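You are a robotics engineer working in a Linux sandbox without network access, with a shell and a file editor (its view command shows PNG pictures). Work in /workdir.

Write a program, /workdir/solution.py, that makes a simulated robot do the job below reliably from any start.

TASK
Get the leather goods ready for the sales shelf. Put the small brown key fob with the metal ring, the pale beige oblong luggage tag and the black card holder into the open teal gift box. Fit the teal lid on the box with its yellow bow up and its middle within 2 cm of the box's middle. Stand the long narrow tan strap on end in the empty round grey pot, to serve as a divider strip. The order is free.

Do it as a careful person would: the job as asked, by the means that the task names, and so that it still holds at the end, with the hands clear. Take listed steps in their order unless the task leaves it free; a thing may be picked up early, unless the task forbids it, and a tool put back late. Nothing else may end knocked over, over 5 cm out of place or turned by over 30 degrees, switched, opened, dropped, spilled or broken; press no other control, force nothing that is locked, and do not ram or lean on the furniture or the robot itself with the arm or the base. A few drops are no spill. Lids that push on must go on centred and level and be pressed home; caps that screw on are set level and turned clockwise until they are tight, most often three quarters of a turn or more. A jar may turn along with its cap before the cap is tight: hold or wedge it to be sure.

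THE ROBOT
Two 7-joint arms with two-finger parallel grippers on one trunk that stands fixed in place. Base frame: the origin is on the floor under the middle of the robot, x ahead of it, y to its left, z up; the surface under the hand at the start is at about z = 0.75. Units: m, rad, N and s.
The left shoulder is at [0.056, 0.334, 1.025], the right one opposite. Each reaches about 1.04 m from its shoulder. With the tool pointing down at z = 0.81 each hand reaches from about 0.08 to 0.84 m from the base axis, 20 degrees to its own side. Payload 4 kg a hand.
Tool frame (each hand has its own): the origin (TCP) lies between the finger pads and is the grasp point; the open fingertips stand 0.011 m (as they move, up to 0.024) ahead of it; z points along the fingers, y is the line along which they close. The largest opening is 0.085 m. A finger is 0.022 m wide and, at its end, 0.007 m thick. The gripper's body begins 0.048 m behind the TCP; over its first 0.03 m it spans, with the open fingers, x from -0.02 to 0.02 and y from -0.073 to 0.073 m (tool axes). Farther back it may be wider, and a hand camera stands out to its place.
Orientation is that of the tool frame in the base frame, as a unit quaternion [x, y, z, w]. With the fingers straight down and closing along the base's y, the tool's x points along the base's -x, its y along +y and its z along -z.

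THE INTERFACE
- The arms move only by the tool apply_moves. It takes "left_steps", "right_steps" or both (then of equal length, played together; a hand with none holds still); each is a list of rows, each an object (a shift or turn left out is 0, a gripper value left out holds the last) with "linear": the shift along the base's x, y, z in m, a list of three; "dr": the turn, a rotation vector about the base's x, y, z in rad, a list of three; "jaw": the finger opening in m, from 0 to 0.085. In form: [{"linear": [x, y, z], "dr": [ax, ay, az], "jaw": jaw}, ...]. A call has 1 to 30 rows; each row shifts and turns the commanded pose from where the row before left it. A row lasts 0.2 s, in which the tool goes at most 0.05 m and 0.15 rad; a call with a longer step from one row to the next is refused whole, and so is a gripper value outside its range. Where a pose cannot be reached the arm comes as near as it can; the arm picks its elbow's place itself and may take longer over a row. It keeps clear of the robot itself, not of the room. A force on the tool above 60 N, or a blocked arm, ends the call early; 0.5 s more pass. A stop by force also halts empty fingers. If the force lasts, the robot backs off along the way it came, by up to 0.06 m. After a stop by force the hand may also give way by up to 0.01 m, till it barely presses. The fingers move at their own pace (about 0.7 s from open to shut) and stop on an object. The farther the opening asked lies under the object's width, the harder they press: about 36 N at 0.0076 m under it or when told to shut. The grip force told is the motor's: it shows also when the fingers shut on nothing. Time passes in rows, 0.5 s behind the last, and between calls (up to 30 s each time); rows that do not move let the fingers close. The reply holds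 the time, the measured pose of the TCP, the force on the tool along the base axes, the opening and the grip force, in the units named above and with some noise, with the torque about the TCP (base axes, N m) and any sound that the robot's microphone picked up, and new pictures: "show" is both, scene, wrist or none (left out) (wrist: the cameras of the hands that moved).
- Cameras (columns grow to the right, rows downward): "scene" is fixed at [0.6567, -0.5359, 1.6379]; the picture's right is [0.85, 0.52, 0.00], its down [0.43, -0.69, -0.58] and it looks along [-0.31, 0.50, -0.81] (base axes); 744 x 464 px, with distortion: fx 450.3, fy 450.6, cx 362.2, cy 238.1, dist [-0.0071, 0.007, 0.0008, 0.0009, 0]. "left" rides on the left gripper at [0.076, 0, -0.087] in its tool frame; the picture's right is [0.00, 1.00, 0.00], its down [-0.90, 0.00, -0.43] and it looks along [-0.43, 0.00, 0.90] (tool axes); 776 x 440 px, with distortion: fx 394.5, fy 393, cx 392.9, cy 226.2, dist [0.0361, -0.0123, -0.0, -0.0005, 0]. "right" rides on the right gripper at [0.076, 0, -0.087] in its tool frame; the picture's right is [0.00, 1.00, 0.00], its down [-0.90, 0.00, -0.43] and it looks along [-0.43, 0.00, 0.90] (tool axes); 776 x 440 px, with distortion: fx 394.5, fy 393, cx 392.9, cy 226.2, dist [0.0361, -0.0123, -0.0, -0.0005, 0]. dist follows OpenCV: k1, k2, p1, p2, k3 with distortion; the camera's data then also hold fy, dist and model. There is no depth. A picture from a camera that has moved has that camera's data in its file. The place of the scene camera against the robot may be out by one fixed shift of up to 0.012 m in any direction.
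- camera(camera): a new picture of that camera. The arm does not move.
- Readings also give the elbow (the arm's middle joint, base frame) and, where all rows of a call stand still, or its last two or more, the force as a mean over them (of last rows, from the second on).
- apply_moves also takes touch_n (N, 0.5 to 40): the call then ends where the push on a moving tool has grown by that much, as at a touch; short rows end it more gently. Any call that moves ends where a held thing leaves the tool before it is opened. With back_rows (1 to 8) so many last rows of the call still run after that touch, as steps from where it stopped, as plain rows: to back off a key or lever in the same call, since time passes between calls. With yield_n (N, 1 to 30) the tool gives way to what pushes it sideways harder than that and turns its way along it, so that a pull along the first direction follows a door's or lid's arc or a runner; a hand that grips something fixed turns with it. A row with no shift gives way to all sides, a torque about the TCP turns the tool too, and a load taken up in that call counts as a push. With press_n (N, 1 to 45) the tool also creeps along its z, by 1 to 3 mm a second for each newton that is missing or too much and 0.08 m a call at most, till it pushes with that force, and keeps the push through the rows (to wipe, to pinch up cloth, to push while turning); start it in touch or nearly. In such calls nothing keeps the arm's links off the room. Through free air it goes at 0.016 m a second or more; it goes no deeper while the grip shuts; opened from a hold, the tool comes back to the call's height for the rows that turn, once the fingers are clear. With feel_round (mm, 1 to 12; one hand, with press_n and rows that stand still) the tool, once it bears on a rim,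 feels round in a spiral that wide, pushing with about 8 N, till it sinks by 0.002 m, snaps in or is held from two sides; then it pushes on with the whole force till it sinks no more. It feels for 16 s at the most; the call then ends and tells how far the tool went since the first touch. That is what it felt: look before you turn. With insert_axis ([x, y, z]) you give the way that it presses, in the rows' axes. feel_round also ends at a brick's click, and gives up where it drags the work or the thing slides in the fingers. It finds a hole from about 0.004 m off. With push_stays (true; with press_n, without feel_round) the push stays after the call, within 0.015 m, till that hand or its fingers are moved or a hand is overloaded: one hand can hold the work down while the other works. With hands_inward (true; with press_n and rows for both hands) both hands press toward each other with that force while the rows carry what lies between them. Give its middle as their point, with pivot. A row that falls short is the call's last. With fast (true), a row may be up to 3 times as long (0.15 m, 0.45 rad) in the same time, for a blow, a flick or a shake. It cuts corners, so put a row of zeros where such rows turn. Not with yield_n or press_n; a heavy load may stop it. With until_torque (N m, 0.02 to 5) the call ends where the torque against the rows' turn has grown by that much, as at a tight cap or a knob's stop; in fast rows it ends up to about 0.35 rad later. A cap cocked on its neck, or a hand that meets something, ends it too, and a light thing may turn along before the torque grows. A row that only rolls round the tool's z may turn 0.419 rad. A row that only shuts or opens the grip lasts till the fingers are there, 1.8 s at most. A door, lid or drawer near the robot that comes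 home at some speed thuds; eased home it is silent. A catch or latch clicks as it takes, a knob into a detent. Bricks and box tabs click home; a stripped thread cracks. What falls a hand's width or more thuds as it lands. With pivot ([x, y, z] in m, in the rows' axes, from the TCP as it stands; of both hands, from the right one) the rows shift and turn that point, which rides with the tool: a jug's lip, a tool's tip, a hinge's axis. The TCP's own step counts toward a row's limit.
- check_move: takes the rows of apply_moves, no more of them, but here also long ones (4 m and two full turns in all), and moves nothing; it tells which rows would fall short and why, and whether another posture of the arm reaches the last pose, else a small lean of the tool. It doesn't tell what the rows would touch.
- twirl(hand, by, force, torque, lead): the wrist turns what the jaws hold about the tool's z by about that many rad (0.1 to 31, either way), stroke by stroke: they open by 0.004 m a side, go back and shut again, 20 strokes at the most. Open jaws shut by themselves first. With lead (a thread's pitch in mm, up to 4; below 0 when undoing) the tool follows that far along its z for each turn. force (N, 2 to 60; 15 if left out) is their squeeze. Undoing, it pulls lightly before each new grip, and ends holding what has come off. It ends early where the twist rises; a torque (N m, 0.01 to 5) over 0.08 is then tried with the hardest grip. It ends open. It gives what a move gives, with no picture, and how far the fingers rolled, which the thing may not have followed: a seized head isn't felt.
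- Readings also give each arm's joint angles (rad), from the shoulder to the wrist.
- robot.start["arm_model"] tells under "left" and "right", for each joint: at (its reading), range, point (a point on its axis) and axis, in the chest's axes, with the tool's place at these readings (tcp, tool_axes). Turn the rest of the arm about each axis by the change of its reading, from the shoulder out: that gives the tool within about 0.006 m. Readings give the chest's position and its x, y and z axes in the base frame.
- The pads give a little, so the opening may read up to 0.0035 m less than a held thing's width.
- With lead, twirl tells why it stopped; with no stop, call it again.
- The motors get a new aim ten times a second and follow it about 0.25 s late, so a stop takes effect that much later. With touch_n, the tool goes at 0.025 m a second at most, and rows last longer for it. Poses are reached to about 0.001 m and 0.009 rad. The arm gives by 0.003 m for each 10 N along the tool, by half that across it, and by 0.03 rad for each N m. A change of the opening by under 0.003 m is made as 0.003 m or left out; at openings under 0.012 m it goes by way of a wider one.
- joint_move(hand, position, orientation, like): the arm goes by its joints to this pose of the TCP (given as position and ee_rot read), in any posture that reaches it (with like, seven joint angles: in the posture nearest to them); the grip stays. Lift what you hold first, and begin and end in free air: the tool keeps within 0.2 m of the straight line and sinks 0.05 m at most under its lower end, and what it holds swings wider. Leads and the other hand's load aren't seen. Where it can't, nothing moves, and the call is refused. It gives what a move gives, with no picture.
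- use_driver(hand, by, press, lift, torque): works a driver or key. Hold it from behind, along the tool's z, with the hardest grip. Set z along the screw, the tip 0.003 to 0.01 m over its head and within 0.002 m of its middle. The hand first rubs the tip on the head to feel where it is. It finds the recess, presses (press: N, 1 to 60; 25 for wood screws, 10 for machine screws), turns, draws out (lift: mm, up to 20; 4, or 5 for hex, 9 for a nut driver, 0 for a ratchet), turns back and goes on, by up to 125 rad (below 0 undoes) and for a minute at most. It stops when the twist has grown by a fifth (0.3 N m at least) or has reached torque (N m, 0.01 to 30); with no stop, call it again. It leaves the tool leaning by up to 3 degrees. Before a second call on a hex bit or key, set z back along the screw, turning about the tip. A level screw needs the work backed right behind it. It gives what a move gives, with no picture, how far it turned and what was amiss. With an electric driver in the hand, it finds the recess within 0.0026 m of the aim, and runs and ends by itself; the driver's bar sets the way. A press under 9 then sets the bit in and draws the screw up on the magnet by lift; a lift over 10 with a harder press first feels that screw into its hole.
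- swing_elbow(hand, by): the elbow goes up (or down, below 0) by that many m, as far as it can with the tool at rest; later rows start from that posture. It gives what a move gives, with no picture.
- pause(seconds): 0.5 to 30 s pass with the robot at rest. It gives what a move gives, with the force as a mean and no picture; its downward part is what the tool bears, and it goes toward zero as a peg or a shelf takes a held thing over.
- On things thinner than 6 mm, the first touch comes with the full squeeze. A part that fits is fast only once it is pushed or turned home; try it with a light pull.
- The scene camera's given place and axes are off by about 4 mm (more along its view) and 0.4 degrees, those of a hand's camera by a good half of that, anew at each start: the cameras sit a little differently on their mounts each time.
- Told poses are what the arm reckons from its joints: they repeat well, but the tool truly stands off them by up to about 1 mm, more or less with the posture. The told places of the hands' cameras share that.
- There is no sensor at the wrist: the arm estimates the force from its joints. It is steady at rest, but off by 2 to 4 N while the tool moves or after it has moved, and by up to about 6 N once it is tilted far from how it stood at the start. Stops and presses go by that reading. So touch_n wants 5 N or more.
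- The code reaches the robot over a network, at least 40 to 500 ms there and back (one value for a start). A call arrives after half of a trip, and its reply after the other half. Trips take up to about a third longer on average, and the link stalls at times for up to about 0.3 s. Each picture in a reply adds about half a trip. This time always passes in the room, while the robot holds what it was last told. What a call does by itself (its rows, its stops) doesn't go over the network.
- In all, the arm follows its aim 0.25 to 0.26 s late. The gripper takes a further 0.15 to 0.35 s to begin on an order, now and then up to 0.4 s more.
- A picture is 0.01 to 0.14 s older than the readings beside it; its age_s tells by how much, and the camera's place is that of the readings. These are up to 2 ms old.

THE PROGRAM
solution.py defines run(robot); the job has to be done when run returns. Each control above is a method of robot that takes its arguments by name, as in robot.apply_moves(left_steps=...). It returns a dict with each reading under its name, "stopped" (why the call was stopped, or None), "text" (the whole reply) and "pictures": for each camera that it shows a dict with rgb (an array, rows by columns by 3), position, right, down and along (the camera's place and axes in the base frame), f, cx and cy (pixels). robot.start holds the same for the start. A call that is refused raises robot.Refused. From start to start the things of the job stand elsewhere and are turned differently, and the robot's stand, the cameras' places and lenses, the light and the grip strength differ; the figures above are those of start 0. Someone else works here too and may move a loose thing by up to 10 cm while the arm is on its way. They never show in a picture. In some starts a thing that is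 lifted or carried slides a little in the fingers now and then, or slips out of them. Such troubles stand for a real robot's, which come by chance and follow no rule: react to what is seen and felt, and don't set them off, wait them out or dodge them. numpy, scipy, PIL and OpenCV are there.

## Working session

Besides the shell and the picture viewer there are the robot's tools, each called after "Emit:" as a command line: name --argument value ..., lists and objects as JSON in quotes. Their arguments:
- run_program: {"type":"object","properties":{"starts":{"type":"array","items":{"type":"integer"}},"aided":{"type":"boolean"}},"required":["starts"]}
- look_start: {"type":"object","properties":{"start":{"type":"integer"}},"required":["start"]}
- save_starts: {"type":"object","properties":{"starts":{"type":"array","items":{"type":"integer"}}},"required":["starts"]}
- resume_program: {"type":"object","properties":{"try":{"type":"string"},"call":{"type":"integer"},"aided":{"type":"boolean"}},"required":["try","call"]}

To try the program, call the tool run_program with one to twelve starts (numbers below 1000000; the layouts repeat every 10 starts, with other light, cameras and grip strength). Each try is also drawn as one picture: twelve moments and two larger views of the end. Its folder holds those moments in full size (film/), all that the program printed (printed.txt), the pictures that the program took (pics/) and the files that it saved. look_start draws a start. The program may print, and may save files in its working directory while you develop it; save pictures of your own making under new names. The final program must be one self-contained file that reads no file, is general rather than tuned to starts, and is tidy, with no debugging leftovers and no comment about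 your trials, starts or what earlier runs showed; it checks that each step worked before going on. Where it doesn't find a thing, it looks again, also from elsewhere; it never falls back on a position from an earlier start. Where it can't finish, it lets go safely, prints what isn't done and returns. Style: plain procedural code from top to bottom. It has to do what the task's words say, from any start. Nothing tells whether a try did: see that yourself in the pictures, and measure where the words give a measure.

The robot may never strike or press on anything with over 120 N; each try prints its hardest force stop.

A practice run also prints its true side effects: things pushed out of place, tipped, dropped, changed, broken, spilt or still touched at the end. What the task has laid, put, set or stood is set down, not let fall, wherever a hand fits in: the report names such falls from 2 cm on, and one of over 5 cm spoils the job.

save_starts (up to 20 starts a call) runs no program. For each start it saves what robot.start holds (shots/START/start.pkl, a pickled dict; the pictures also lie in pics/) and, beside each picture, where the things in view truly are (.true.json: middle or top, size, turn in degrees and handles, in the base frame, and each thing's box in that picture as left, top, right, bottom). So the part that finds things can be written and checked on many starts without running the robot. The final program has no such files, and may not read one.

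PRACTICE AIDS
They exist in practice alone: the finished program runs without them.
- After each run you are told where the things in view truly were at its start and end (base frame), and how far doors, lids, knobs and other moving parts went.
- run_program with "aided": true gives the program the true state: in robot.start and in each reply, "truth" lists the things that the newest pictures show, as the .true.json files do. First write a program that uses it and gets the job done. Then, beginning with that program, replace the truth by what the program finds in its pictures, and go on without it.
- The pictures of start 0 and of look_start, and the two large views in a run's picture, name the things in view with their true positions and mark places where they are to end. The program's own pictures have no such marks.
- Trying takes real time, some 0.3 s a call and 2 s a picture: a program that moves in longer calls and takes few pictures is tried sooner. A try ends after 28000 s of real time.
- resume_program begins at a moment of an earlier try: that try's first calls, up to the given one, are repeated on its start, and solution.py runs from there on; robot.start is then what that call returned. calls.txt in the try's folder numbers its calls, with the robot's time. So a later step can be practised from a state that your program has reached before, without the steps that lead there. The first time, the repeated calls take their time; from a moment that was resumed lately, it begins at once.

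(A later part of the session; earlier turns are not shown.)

```bash
cd /workdir && wc dev/sol.py && sed -n 1,420p dev/sol.py
```

```text
 1007  6141 48028 dev/sol.py
"""Pack the key fob, luggage tag and card holder into the gift box, fit its lid and stand the strap in the pot."""
import cv2
import numpy as np
from scipy.optimize import least_squares
from scipy.spatial.transform import Rotation

TABLE = 0.75
CLEAR = TABLE + 0.21                      # height at which a hand and its load pass over the things
AREA = (0.22, 0.88, -0.62, 0.62)          # x and y limits of the search
UP = np.array([0.0, 0.0, 1.0])
SIDE = {'left': 1, 'right': -1}
GOODS = ('card holder', 'luggage tag', 'key fob')
FLOOR = 0.004                             # thickness of the box's and the pot's bottom
LID_DEPTH = 0.026                         # how far the lid goes down over the rim

# A stance is the tool's (x, y, z, yaw, tilt, roll); at zero angles the fingers point down, the camera on the
# robot's side. These are the left hand's; the right hand's are their mirror images.
REST = (0.36, 0.36, 1.12, 0, 0, 0)
SURVEY = ((0.36, 0.25, 1.17, 0, 0, 0), (0.47, 0.2, 1.1, 0, 0, 0), (0.46, 0.27, 1.1, np.pi, 0, 0),
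          (0.45, 0.25, 0.95, np.pi, 0, 0), (0.44, 0.25, 0.95, 0, 0, 0))
LOOKOUTS = ((0.38, 0.05, 1.15, 0, 0, 0), (0.56, 0.02, 1.1, 0, 0, 0), (0.52, 0.02, 1.1, np.pi, 0, 0),
            (0.46, 0.3, 1.12, np.pi / 2, 0, 0), (0.38, 0.33, 1.15, 0, 0, 0))

# Colours as ranges of (log R/G, log B/G, log G), counted from the colour of the cutting mat.
COLOURS = {
    'brown': ((0.55, -0.60, -2.0), (0.90, -0.20, -0.1)),
    'tan': ((0.42, -0.58, -1.5), (0.68, -0.24, 0.3)),
    'beige': ((0.31, -0.40, -1.2), (0.48, -0.15, 0.6)),
    'yellow': ((0.22, -1.30, -1.3), (0.52, -0.40, 0.7)),
    'black': ((0.12, -0.15, -3.0), (0.36, 0.10, -0.7)),
    'grey': ((0.13, -0.13, -1.5), (0.31, 0.05, 0.8)),
    'white': ((0.05, -0.10, -0.3), (0.31, 0.10, 0.8)),
    'teal': ((-3.0, -0.10, -2.2), (-0.11, 0.18, 0.4)),
    'slate': ((-0.25, -0.03, -3.5), (0.17, 0.28, -0.6)),
    'mat': ((-0.10, -0.08, -0.8), (0.13, 0.08, 0.7)),
}


# ---------------------------------------------------------------- geometry

def turn(vector):
    return Rotation.from_rotvec(vector).as_matrix()


def pose_of(position, axes=np.eye(3)):
    pose = np.eye(4)
    pose[:3, :3], pose[:3, 3] = axes, position
    return pose


def flat_pose(position, yaw):
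    return pose_of(position, turn(UP * yaw))


def carry(pose, points):
    return np.asarray(points) @ pose[:3, :3].T + pose[:3, 3]


def yaw_of(pose):
    return np.arctan2(pose[1, 0], pose[0, 0])


def heading(yaw):
    return np.array([np.cos(yaw), np.sin(yaw), 0.0])


def nearest(angle, period, wanted):
    """The angle plus the whole number of periods that brings it nearest to the wanted one."""
    return angle + np.round((wanted - angle) / period) * period


def lattice(xs, ys, zs):
    return np.stack(np.meshgrid(xs, ys, zs, indexing='ij'), -1).reshape(-1, 3).astype(float)


def patch(half_x, half_y, z, nx, ny):
    return lattice(np.linspace(-half_x, half_x, nx), np.linspace(-half_y, half_y, ny), [z])


def sides(half_x, half_y, z, corner=0.0, step=0.003):
    """Points along the straight sides of a rectangle, each followed by its outward normal."""
    rows = []
    for sign in (-1, 1):
        for x in np.linspace(corner - half_x, half_x - corner, max(3, int(2 * (half_x - corner) / step))):
            rows.append([x, sign * half_y, z, 0, sign, 0])
        for y in np.linspace(corner - half_y, half_y - corner, max(3, int(2 * (half_y - corner) / step))):
            rows.append([sign * half_x, y, z, sign, 0, 0])
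    return np.array(rows)


def circle(radius, z, count):
    normals = np.array([heading(angle) for angle in np.arange(count) * 2 * np.pi / count])
    return np.hstack([normals * radius + UP * z, normals])


# ---------------------------------------------------------------- the things
# A thing's frame lies on its underside, with x along its length.
#   half, height, body: the room that it takes up      period: the turn after which it looks the same
#   colour, core, z: its main colour, the half width of the area so coloured and the height of that area
#   marks: (points, colour, whether the points have that colour)
#   edge: its outline, across which tone @ contrast falls by more than step on the way out

def leather_piece(half_x, half_y, corner, colour):
    return {
        'half': (half_x, half_y), 'height': 0.003, 'period': np.pi, 'colour': colour, 'core': half_y, 'z': 0.003,
        'body': sides(half_x, half_y, 0.003, corner / 2, 0.01)[:, :3],
        'marks': [(patch(half_x - 0.005, half_y - 0.004, 0.003, 8, 4), colour, True),
                  (sides(half_x + 0.005, half_y + 0.005, 0.003, 0.005, 0.009)[:, :3], colour, False)],
        'edge': sides(half_x, half_y, 0.003, corner, 0.002), 'contrast': (1, -1, 0), 'step': 0.2}


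def key_fob():
    """Found by its leather part; the ring may lie beyond either end."""
    return {**leather_piece(0.025, 0.011, 0.006, 'brown'), 'half': (0.047, 0.0135), 'height': 0.007,
            'body': np.vstack([patch(0.036, 0.0135, 0.003, 5, 2), patch(0.047, 0.005, 0.003, 2, 2)])}


def card_holder():
    """Found by its black pocket; the thin grey flap stands out on the +y side."""
    edge = sides(0.0503, 0.0293, 0, 0.005, 0.002)
    edge[:, 2] = 0.0044 + edge[:, 1] * 0.062
    ring = sides(0.056, 0.035, 0.003, 0.005, 0.01)
    return {
        'half': (0.051, 0.04), 'height': 0.007, 'period': 2 * np.pi, 'colour': 'black', 'core': 0.029, 'z': 0.004,
        'body': np.vstack([lattice([-0.0505, 0.0505], [-0.028, 0, 0.035], [0.003]),
                           lattice([-0.041, 0, 0.041], [-0.0295, 0.044], [0.003])]),
        'marks': [(patch(0.045, 0.021, 0.004, 8, 5) - [0, 0.003, 0], 'black', True),
                  (ring[ring[:, 4] < 1, :3], 'black', False),
                  (patch(0.04, 0.002, 0.001, 8, 2) + [0, 0.036, 0], 'grey', True)],
        'edge': edge[(edge[:, 4] < 1) | (abs(edge[:, 0]) > 0.04)], 'contrast': (0, 0, -1), 'step': 0.2,
        'notch': patch(0.004, 0.002, 0.003, 3, 3) + [0, 0.0255, 0]}


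def box_lid():
    """The ribbon runs along y. Where a side faces the camera, the outline is at the foot of its skirt."""
    plain = [-0.063, -0.05, -0.035, 0.035, 0.05, 0.063]
    edge = sides(0.0694, 0.0694, 0.027, 0.008)
    return {
        'half': (0.0695, 0.0695), 'height': 0.052, 'period': np.pi, 'colour': 'teal', 'core': 0.069, 'z': 0.029,
        'body': lattice([-0.0695, 0.0695], [-0.0695, 0.0695], [0, 0.028]),
        'marks': [(lattice(plain, plain, [0.029]), 'teal', True),
                  (lattice([-0.004, 0.004], [-0.063, -0.054, -0.045, 0.045, 0.054, 0.063], [0.029]), 'yellow', True),
                  (sides(0.09, 0.09, 0.012, 0.01, 0.02)[:, :3], 'teal', False)],
        'edge': edge[abs(edge[:, 0]) > 0.013], 'contrast': (-1, 0, 0), 'step': 0.08, 'skirt': 0.027}


def gift_box():
    """Found by its grey inside, which ends at the thin teal rim."""
    return {
        'half': (0.0655, 0.0655), 'height': 0.097, 'period': np.pi / 2, 'colour': 'grey', 'core': 0.064, 'z': 0.097,
        'marks': [(sides(0.058, 0.058, 0.097, 0, 0.012)[:, :3], 'grey', True),
                  (patch(0.04, 0.04, 0.097, 4, 4), 'mat', False),
                  (sides(0.07, 0.07, 0.097, 0, 0.012)[:, :3], 'grey', False)],
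        'edge': sides(0.0641, 0.0641, 0.097, 0.003), 'contrast': (1, 0, 0), 'step': 0.06}


def round_pot():
    """Found by its dark mouth."""
    return {
        'half': (0.0, 0.0), 'radius': 0.032, 'height': 0.085, 'period': 0.1, 'colour': 'slate', 'core': 0.03, 'z': 0.085,
        'marks': [(np.vstack([circle(0.025, 0.085, 20), circle(0.012, 0.085, 8)])[:, :3], 'slate', True),
                  (circle(0.038, 0.085, 24)[:, :3], 'slate', False)],
        'edge': circle(0.031, 0.085, 60), 'contrast': (0, 0, -1), 'step': 0.2}


THINGS = {
    'card holder': card_holder(),
    'luggage tag': leather_piece(0.05, 0.03, 0.008, 'beige'),
    'key fob': key_fob(),
    'strap': leather_piece(0.065, 0.015, 0.007, 'tan'),
    'lid': box_lid(),
    'box': gift_box(),
    'pot': round_pot(),
}

# How each is taken: its width in the fingers, the opening before, the height of the fingertips on it, the tool's
# skew and roll against it, and the choices of (shift along the thing, tilt), best first.
UPRIGHT = ((0, 0), (0, 0.2), (0, -0.2))
GRIPS = {
    'card holder': {'width': 0.0592, 'open': 0.07, 'z': 0, 'skew': 0, 'roll': -0.035, 'choices': UPRIGHT},
    'luggage tag': {'width': 0.0595, 'open': 0.072, 'z': 0, 'skew': 0, 'roll': 0, 'choices': UPRIGHT},
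    'key fob': {'width': 0.0224, 'open': 0.036, 'z': 0, 'skew': 0, 'roll': 0, 'choices': UPRIGHT},
    'strap': {'width': 0.0295, 'open': 0.044, 'z': 0, 'skew': 0, 'roll': 0, 'choices': ((-0.05, -0.26), (-0.05, -0.1))},
    'lid': {'width': 0.018, 'open': 0.04, 'z': 0.029, 'skew': 0.15, 'roll': 0, 'choices': ((0, 0),)},
}


# ---------------------------------------------------------------- the hand

def fingertip(width):
    """How far the fingertips stand ahead of the tool's origin at this opening."""
    return np.sqrt(0.0575 ** 2 - (width / 2 - 0.0055) ** 2) - 0.033


def finger_blocks(width):
    """Both fingers as tapered blocks in the tool frame; each end of a block is (x0, x1, y0, y1, z)."""
    tip, pad, knuckle = fingertip(width), width / 2, 0.063 + width * 0.07
    finger = [((-0.011, 0.011, pad, pad + 0.007, tip), (-0.011, 0.011, pad, pad + 0.015, tip - 0.035)),
              ((-0.014, 0.014, pad, pad + 0.015, tip - 0.033), (-0.014, 0.014, pad, pad + 0.031, tip - 0.047)),
              ((-0.014, 0.014, pad, pad + 0.031, tip - 0.047), (-0.014, 0.014, 0.03, knuckle, -0.07)),
              ((-0.02, 0.02, pad + 0.006, pad + 0.018, tip - 0.04), (-0.02, 0.02, 0.008, 0.025, -0.078)),
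              ((-0.014, 0.014, 0.03, knuckle, -0.07), (-0.014, 0.014, 0.03, knuckle, -0.09))]
    return finger + [[(x0, x1, -y1, -y0, z) for x0, x1, y0, y1, z in block] for block in finger]


def hand_points(width):
    """Points that fill the fingers, the palm, the camera and the wrist."""
    body = [((-0.0375, 0.0375, -0.0375, 0.0375, -0.075), (-0.046, 0.046, -0.046, 0.046, -0.135)),
            ((-0.065, 0.096, -0.021, 0.021, -0.082), (-0.065, 0.096, -0.021, 0.021, -0.12)),
            ((-0.046, 0.08, -0.046, 0.046, -0.135), (-0.046, 0.08, -0.046, 0.046, -0.17))]
    points = []
    for front, back in np.array(finger_blocks(width) + body):
        for x0, x1, y0, y1, z in np.linspace(front, back, 2 + int(abs(front[4] - back[4]) / 0.012)):
            points.append(lattice(np.linspace(x0, x1, 2 + int((x1 - x0) / 0.016)),
                                  np.linspace(y0, y1, 2 + int((y1 - y0) / 0.016)), [z]))
    return np.vstack(points)


def stance_pose(stance):
    return pose_of(stance[:3], turn(UP * stance[3]) @ turn([0, np.pi + stance[4], 0]) @ turn([stance[5], 0, 0]))


def wrist_yaw(hand, yaw):
    """The same yaw, within the full turn that this wrist has."""
    return nearest(yaw, 2 * np.pi, SIDE[hand] * 1.65)


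def stance_of(hand, pose):
    return np.r_[pose[:3, 3], wrist_yaw(hand, np.arctan2(-pose[1, 0], -pose[0, 0])),
                 np.arcsin(pose[2, 0]), np.arctan2(-pose[2, 1], -pose[2, 2])]


def at_height(stance, z):
    return np.r_[stance[:2], z, stance[3:]]


def shifted(stance, shift):
    return np.r_[stance[:3] + shift, stance[3:]]


def mirrored(hand, stance):
    return np.array(stance, float) * [1, SIDE[hand], 1, SIDE[hand], 1, 1]


# ---------------------------------------------------------------- pictures

def project(view, points):
    local = (np.asarray(points) - view['eye']) @ view['axes']
    depth = np.maximum(local[..., 2], 0.01)
    x, y = np.clip(local[..., 0] / depth, -1.8, 1.8), np.clip(local[..., 1] / depth, -1.8, 1.8)
    k1, k2, p1, p2, k3 = view['dist']
    r2 = np.minimum(x * x + y * y, 2)
    gain = 1 + r2 * (k1 + r2 * (k2 + r2 * k3))
    return np.stack([view['cx'] + view['f'] * (x * gain + 2 * p1 * x * y + p2 * (r2 + 2 * x * x)),
                     view['cy'] + view['fy'] * (y * gain + p1 * (r2 + 2 * y * y) + 2 * p2 * x * y)], -1)


def sample(image, pixels):
    pixels = pixels.astype(np.float32)
    return cv2.remap(image, pixels[..., 0], pixels[..., 1], cv2.INTER_LINEAR)


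def mask_at(mask, pixels):
    """The mask at these pixels, False outside the picture."""
    column, row = np.moveaxis(np.rint(pixels).astype(int), -1, 0)
    inside = (column >= 0) & (column < mask.shape[1]) & (row >= 0) & (row < mask.shape[0])
    return inside & mask[np.where(inside, row, 0), np.where(inside, column, 0)]


def level_grid(step, z=TABLE, area=AREA):
    x, y = np.meshgrid(np.arange(area[0], area[1], step), np.arange(area[2], area[3], step))
    return np.stack([x, y, np.full(x.shape, z)], -1)


def hide(view, corners, margin):
    """The view without the pixels that the hull of these corners covers."""
    mask = view['clear'].astype(np.uint8)
    hull = cv2.convexHull(np.rint(project(view, corners)).astype(np.int32))
    cv2.fillConvexPoly(mask, hull, 0)
    cv2.polylines(mask, [hull], True, 0, 2 * margin)
    return {**view, 'clear': mask > 0}


def remount(view, mount):
    """The view after a small shift and turn of the camera on its mount."""
    return {**view, 'eye': view['eye'] + view['axes'] @ mount[:3], 'axes': view['axes'] @ turn(mount[3:])}


def make_view(picture, tool, width, mount, mat):
    """A picture as tones counted from the mat's, with its camera and the pixels that the fingers leave clear."""
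    red, green, blue = cv2.split(np.log(cv2.GaussianBlur(picture['rgb'].astype(np.float32), (0, 0), 0.7) + 4))
    view = remount({
        'eye': np.array(picture['position'], float),
        'axes': np.array([picture['right'], picture['down'], picture['along']], float).T,
        'f': picture['f'], 'fy': picture.get('fy', picture['f']), 'cx': picture['cx'], 'cy': picture['cy'],
        'dist': picture.get('dist', [0.0] * 5), 'tool': tool,
        'tone': np.dstack([red - green, blue - green, green]) - np.float32(mat),
        'clear': np.pad(np.ones(np.array(green.shape) - 2, bool), 1)}, mount)
    for block in finger_blocks(width):
        view = hide(view, carry(tool, np.vstack([lattice(end[:2], end[2:4], end[4:]) for end in block])), 3)
    return view


def coloured(view, colour):
    return (cv2.inRange(view['tone'], *COLOURS[colour]) > 0) & view['clear']


def bare_table(view):
    bare = (coloured(view, 'mat') | coloured(view, 'white')).astype(np.uint8)
    return cv2.morphologyEx(bare, cv2.MORPH_CLOSE, np.ones((11, 11), np.uint8)) > 0


def mat_tone(views):
    """The commonest greenish tone on the table."""
    tones = []
    for view in views:
        pixels = project(view, level_grid(0.006))
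        tones.append(sample(view['tone'], pixels)[mask_at(view['clear'], pixels)])
    tones = np.vstack(tones)
    tones = tones[(tones[:, 0] < -0.08) & (tones[:, 0] > -0.45) & (tones[:, 2] > 4)]
    mat = np.median(tones, 0)
    for _ in range(5):
        mat = np.median(tones[np.hypot(*(tones - mat)[:, :2].T) < 0.08], 0)
    return mat


def texture_matches(first, second, half=13, reach=14):
    """Pairs of places, in pixels, at which two maps of the table show the same texture."""
    mask = np.pad((first[1] & second[1])[30:-30, 30:-30], 30)
    corners = cv2.goodFeaturesToTrack(np.clip(first[0], -0.1, 0.1), 150, 0.05, 15, mask=mask, blockSize=9)
    pairs, wide = [], half + reach
    for x, y in [] if corners is None else corners[:, 0].astype(int):
        score = cv2.matchTemplate(second[0][y - wide:y + wide + 1, x - wide:x + wide + 1],
                                  first[0][y - half:y + half + 1, x - half:x + half + 1], cv2.TM_CCOEFF_NORMED)
        _, best, _, (i, j) = cv2.minMaxLoc(score)
        if best > 0.85 and 0 < i < 2 * reach and 0 < j < 2 * reach:
            before, after = score[[j, j - 1], [i - 1, i]], score[[j, j + 1], [i + 1, i]]
            fine = (after - before) / (2 * np.maximum(2 * best - before - after, 1e-6))
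            pairs.append([[x, y], fine + [x + i - reach, y + j - reach]])
    return np.array(pairs)


def find_mount(views):
    """The shift and turn of the camera on its mount with which its views of the table agree best."""
    grid, maps, matches = level_grid(0.001), [], []
    for view in views:
        pixels = project(view, grid)
        light = sample(np.ascontiguousarray(view['tone'][..., 2]), pixels)
        maps.append((cv2.GaussianBlur(light, (0, 0), 1) - cv2.GaussianBlur(light, (0, 0), 4),
                     cv2.erode(mask_at(view['clear'], pixels).astype(np.uint8), np.ones((41, 41), np.uint8))))
    for i in range(len(views)):
        for j in range(i):
            pairs = texture_matches(maps[i], maps[j])
            if len(pairs) > 3:
                places = grid[0, 0] + np.pad(pairs * 0.001, ((0, 0), (0, 0), (0, 1)))
                matches.append([(views[k], (places[:, n] - views[k]['eye']) @ views[k]['axes'])
                                for n, k in enumerate((i, j))])

    def on_table(view, rays, mount):
        view = remount(view, mount)
        rays = rays @ view['axes'].T
        return (view['eye'] + rays * (TABLE - view['eye'][2]) / rays[:, 2:])[:, :2].ravel()

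    def misfit(mount):
        gaps = [(on_table(*first, mount) - on_table(*second, mount)) / 0.0005 for first, second in matches]
        return np.concatenate(gaps + [mount / 0.004])

    mount = np.zeros(6)
    for scale in (4, 1):
        mount = least_squares(misfit, mount, loss='cauchy', f_scale=scale, x_scale=0.001).x
    return mount


# ---------------------------------------------------------------- finding a thing in a picture

LYING = np.array([0.02, 0.02, 1e-5, 1e-5, 1e-5, 0.3])
HELD = np.array([0.01, 0.003, 0.003, 0.03, 0.1, 0.03])


def colour_agreement(view, thing, poses):
    """For each pose: how well the colours agree with the thing's marks, and which share of it is in view."""
    agreement, seen = [], []
    for points, colour, wanted in thing['marks']:
        pixels = project(view, points @ poses[:, :3, :3].transpose(0, 2, 1) + poses[:, None, :3, 3])
        clear = mask_at(view['clear'], pixels)
        right = clear & (mask_at(coloured(view, colour), pixels) == wanted)
        agreement.append((right.sum(1) + 1) / (clear.sum(1) + 1))
        seen.append(clear.mean(1))
    return np.prod(agreement, 0), seen[0]


def likely_poses(view, thing, base, area):
    """The few poses in the area at which the colours suggest the thing, lying flat at the height base."""
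    step = thing['core'] / 10 + 0.002
    grid = level_grid(step, base + thing['z'], area)
    pixels, size = project(view, grid), (int(thing['core'] * 1.6 / step) | 1,) * 2
    shown = cv2.blur(mask_at(coloured(view, thing['colour']), pixels).astype(np.float32), size)
    clear = cv2.blur(mask_at(view['clear'], pixels).astype(np.float32), size)
    spots = grid[(shown > 0.45 * clear) & (clear > 0.1)] - UP * thing['z']
    if not len(spots):
        return []
    yaws = np.arange(0, thing['period'], 0.11)
    poses = np.tile([flat_pose(np.zeros(3), yaw) for yaw in yaws], (len(spots), 1, 1))
    poses[:, :3, 3] = np.repeat(spots, len(yaws), 0)
    agreement, seen = np.hstack([colour_agreement(view, thing, poses[i:i + 5000]) for i in range(0, len(poses), 5000)])
    score, found = agreement * np.minimum(1, seen / 0.6), []
    while len(found) < 4 and score.max() > 0.2:
        found.append(poses[score.argmax()])
        near = np.linalg.norm(poses[:, :3, 3] - found[-1][:3, 3], axis=1) < 0.02
        score[near & (poses[:, :3, 0] @ found[-1][:3, 0] > 0)] = 0
    return found


def find_edges(view, thing, pose, reach):
    """Search across the thing's outline for the picture's edges. For each point of the outline this gives the point,
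    the edge's pixel, the direction of the search, the pixels to a millimetre, and whether it is visible and found."""
    edge, normal = thing['edge'][:, :3].copy(), thing['edge'][:, 3:] @ pose[:3, :3].T
    edge[np.sum((view['eye'] - carry(pose, edge)) * normal, 1) > 0, 2] -= thing.get('skirt', 0)
    points = carry(pose, edge)
    pixels = project(view, points)
```

```bash
cd /workdir && cat dev/wrap.py
```

```text
# ================= development logging (not part of the final program)
import pickle as _pk, traceback as _tb
np.set_printoptions(precision=4, suppress=True, linewidth=200)
_L = {'log': open('log.txt', 'w'), 'shots': [], 'T': {}, 'depth': 0, 'job': None, 'n': 0}
_TN = {'key fob': 'leather key fob', 'luggage tag': 'leather luggage tag', 'strap': 'leather strap', 'card holder': 'plain card holder', 'lid': 'box lid', 'box': 'gift box', 'pot': 'brush pot'}
def _say(*a):
    j = _L['job']; print('%5.0f' % (j['reading']['t'] if j else 0), ' ' * _L['depth'], *a, file=_L['log'], flush=True)
def _f(v):
    if isinstance(v, np.ndarray) and v.shape == (4, 4):
        e = Rotation.from_matrix(v[:3, :3]).as_euler('ZYX', degrees=True); return 'P(%.4f %.4f %.4f|%.1f %.1f %.1f)' % (*v[:3, 3], *e)
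    if isinstance(v, np.ndarray): return '[' + ' '.join('%.4g' % x for x in np.round(v.ravel()[:8], 4)) + ']'
    if isinstance(v, dict) or callable(v): return ''
    if isinstance(v, (tuple, list)): return '(' + ' '.join(_f(x) for x in v[:4]) + ')'
    if isinstance(v, (float, np.floating)): return '%.4g' % v
    return str(v)
def _wrap(name, pre=False, when=lambda r: True):
    f = globals()[name]
    def g(*a, **k):
        if a and isinstance(a[0], dict) and 'robot' in a[0]: _L['job'] = a[0]
        if pre: _say('>', name, *[_f(x) for x in a]); _L['depth'] += 1
        try: r = f(*a, **k)
        finally: _L['depth'] -= pre
        if when(r): _say('<' if pre else '=', name, *([] if pre else [_f(x) for x in a]), '->', _f(r), *([(_L['job']['reading']['stopped'] or 'short')[:32], _f(_L['job']['aim'][a[1]])] if name == 'move' else []))
        return r
    globals()[name] = g
_snapshot = snapshot
def snapshot(job, hand):
    job['reading'] = job['robot'].pause(seconds=0.5); r = job['robot'].camera(camera=hand); pic = r['pictures'][hand]
    T = {n: t for n, m in _TN.items() for t in r.get('truth') or [] if t['name'] == m and 'centre' in t}
    p = dict(pic); p['png'] = cv2.imencode('.png', p.pop('rgb'))[1]
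    _L['shots'].append({'pic': p, 'hand': hand, 'tool': tool_pose(job, hand), 'w': opening(job, hand), 'T': T, 'where': dict(job['where'])})
    ch = {n: t for n, t in T.items() if n not in _L['T'] or np.abs(np.subtract(t['centre'], _L['T'][n]['centre'])).max() > .0015 or abs(t['yaw'] - _L['T'][n]['yaw']) > 1.5 or t['tilt'] != _L['T'][n]['tilt']}
    _L['T'].update(ch)
    _say('shot', len(_L['shots']) - 1, hand, _f(job['aim'][hand]), 'w', opening(job, hand), *['TRUE %s %s y%d t%d' % (n, t['centre'], t['yaw'], t['tilt']) for n, t in ch.items()])
    return pic, tool_pose(job, hand), opening(job, hand)
_fit = fit_thing
def fit_thing(view, name, pose, *a, **k):
    r = _fit(view, name, pose, *a, **k)
    if not _L.get('quiet'): _say('fit', name, _f(r))
    return r
_best = best_sighting
def best_sighting(*a, **k):
    _L['quiet'] = True; r = _best(*a, **k); _L['quiet'] = False
    if _L['job']['where'] and len(_L['shots']) > 10: _say('sight', a[1], _f(r))
    return r
for _n in ('survey', 'search', 'take', 'make_room', 'put_back', 'pack', 'close_box', 'stand_strap'): _wrap(_n, True)
for _n in ('lower', 'in_fingers', 'choose_grasp', 'lid_is_on', 'strap_stands', 'find_mount'): _wrap(_n)
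_wrap('move', when=lambda r: not r); _wrap('in_reach', when=lambda r: not r); _wrap('holds', when=lambda r: not r)
_run = run
def run(robot):
    try: _run(robot)
    except Exception: _say(_tb.format_exc()); raise
    finally:
        j = _L['job']; _pk.dump({'shots': _L['shots'], 'mount': j['mount'], 'mat': j['mat'], 'where': j['where']}, open('shots.pkl', 'wb'))
```

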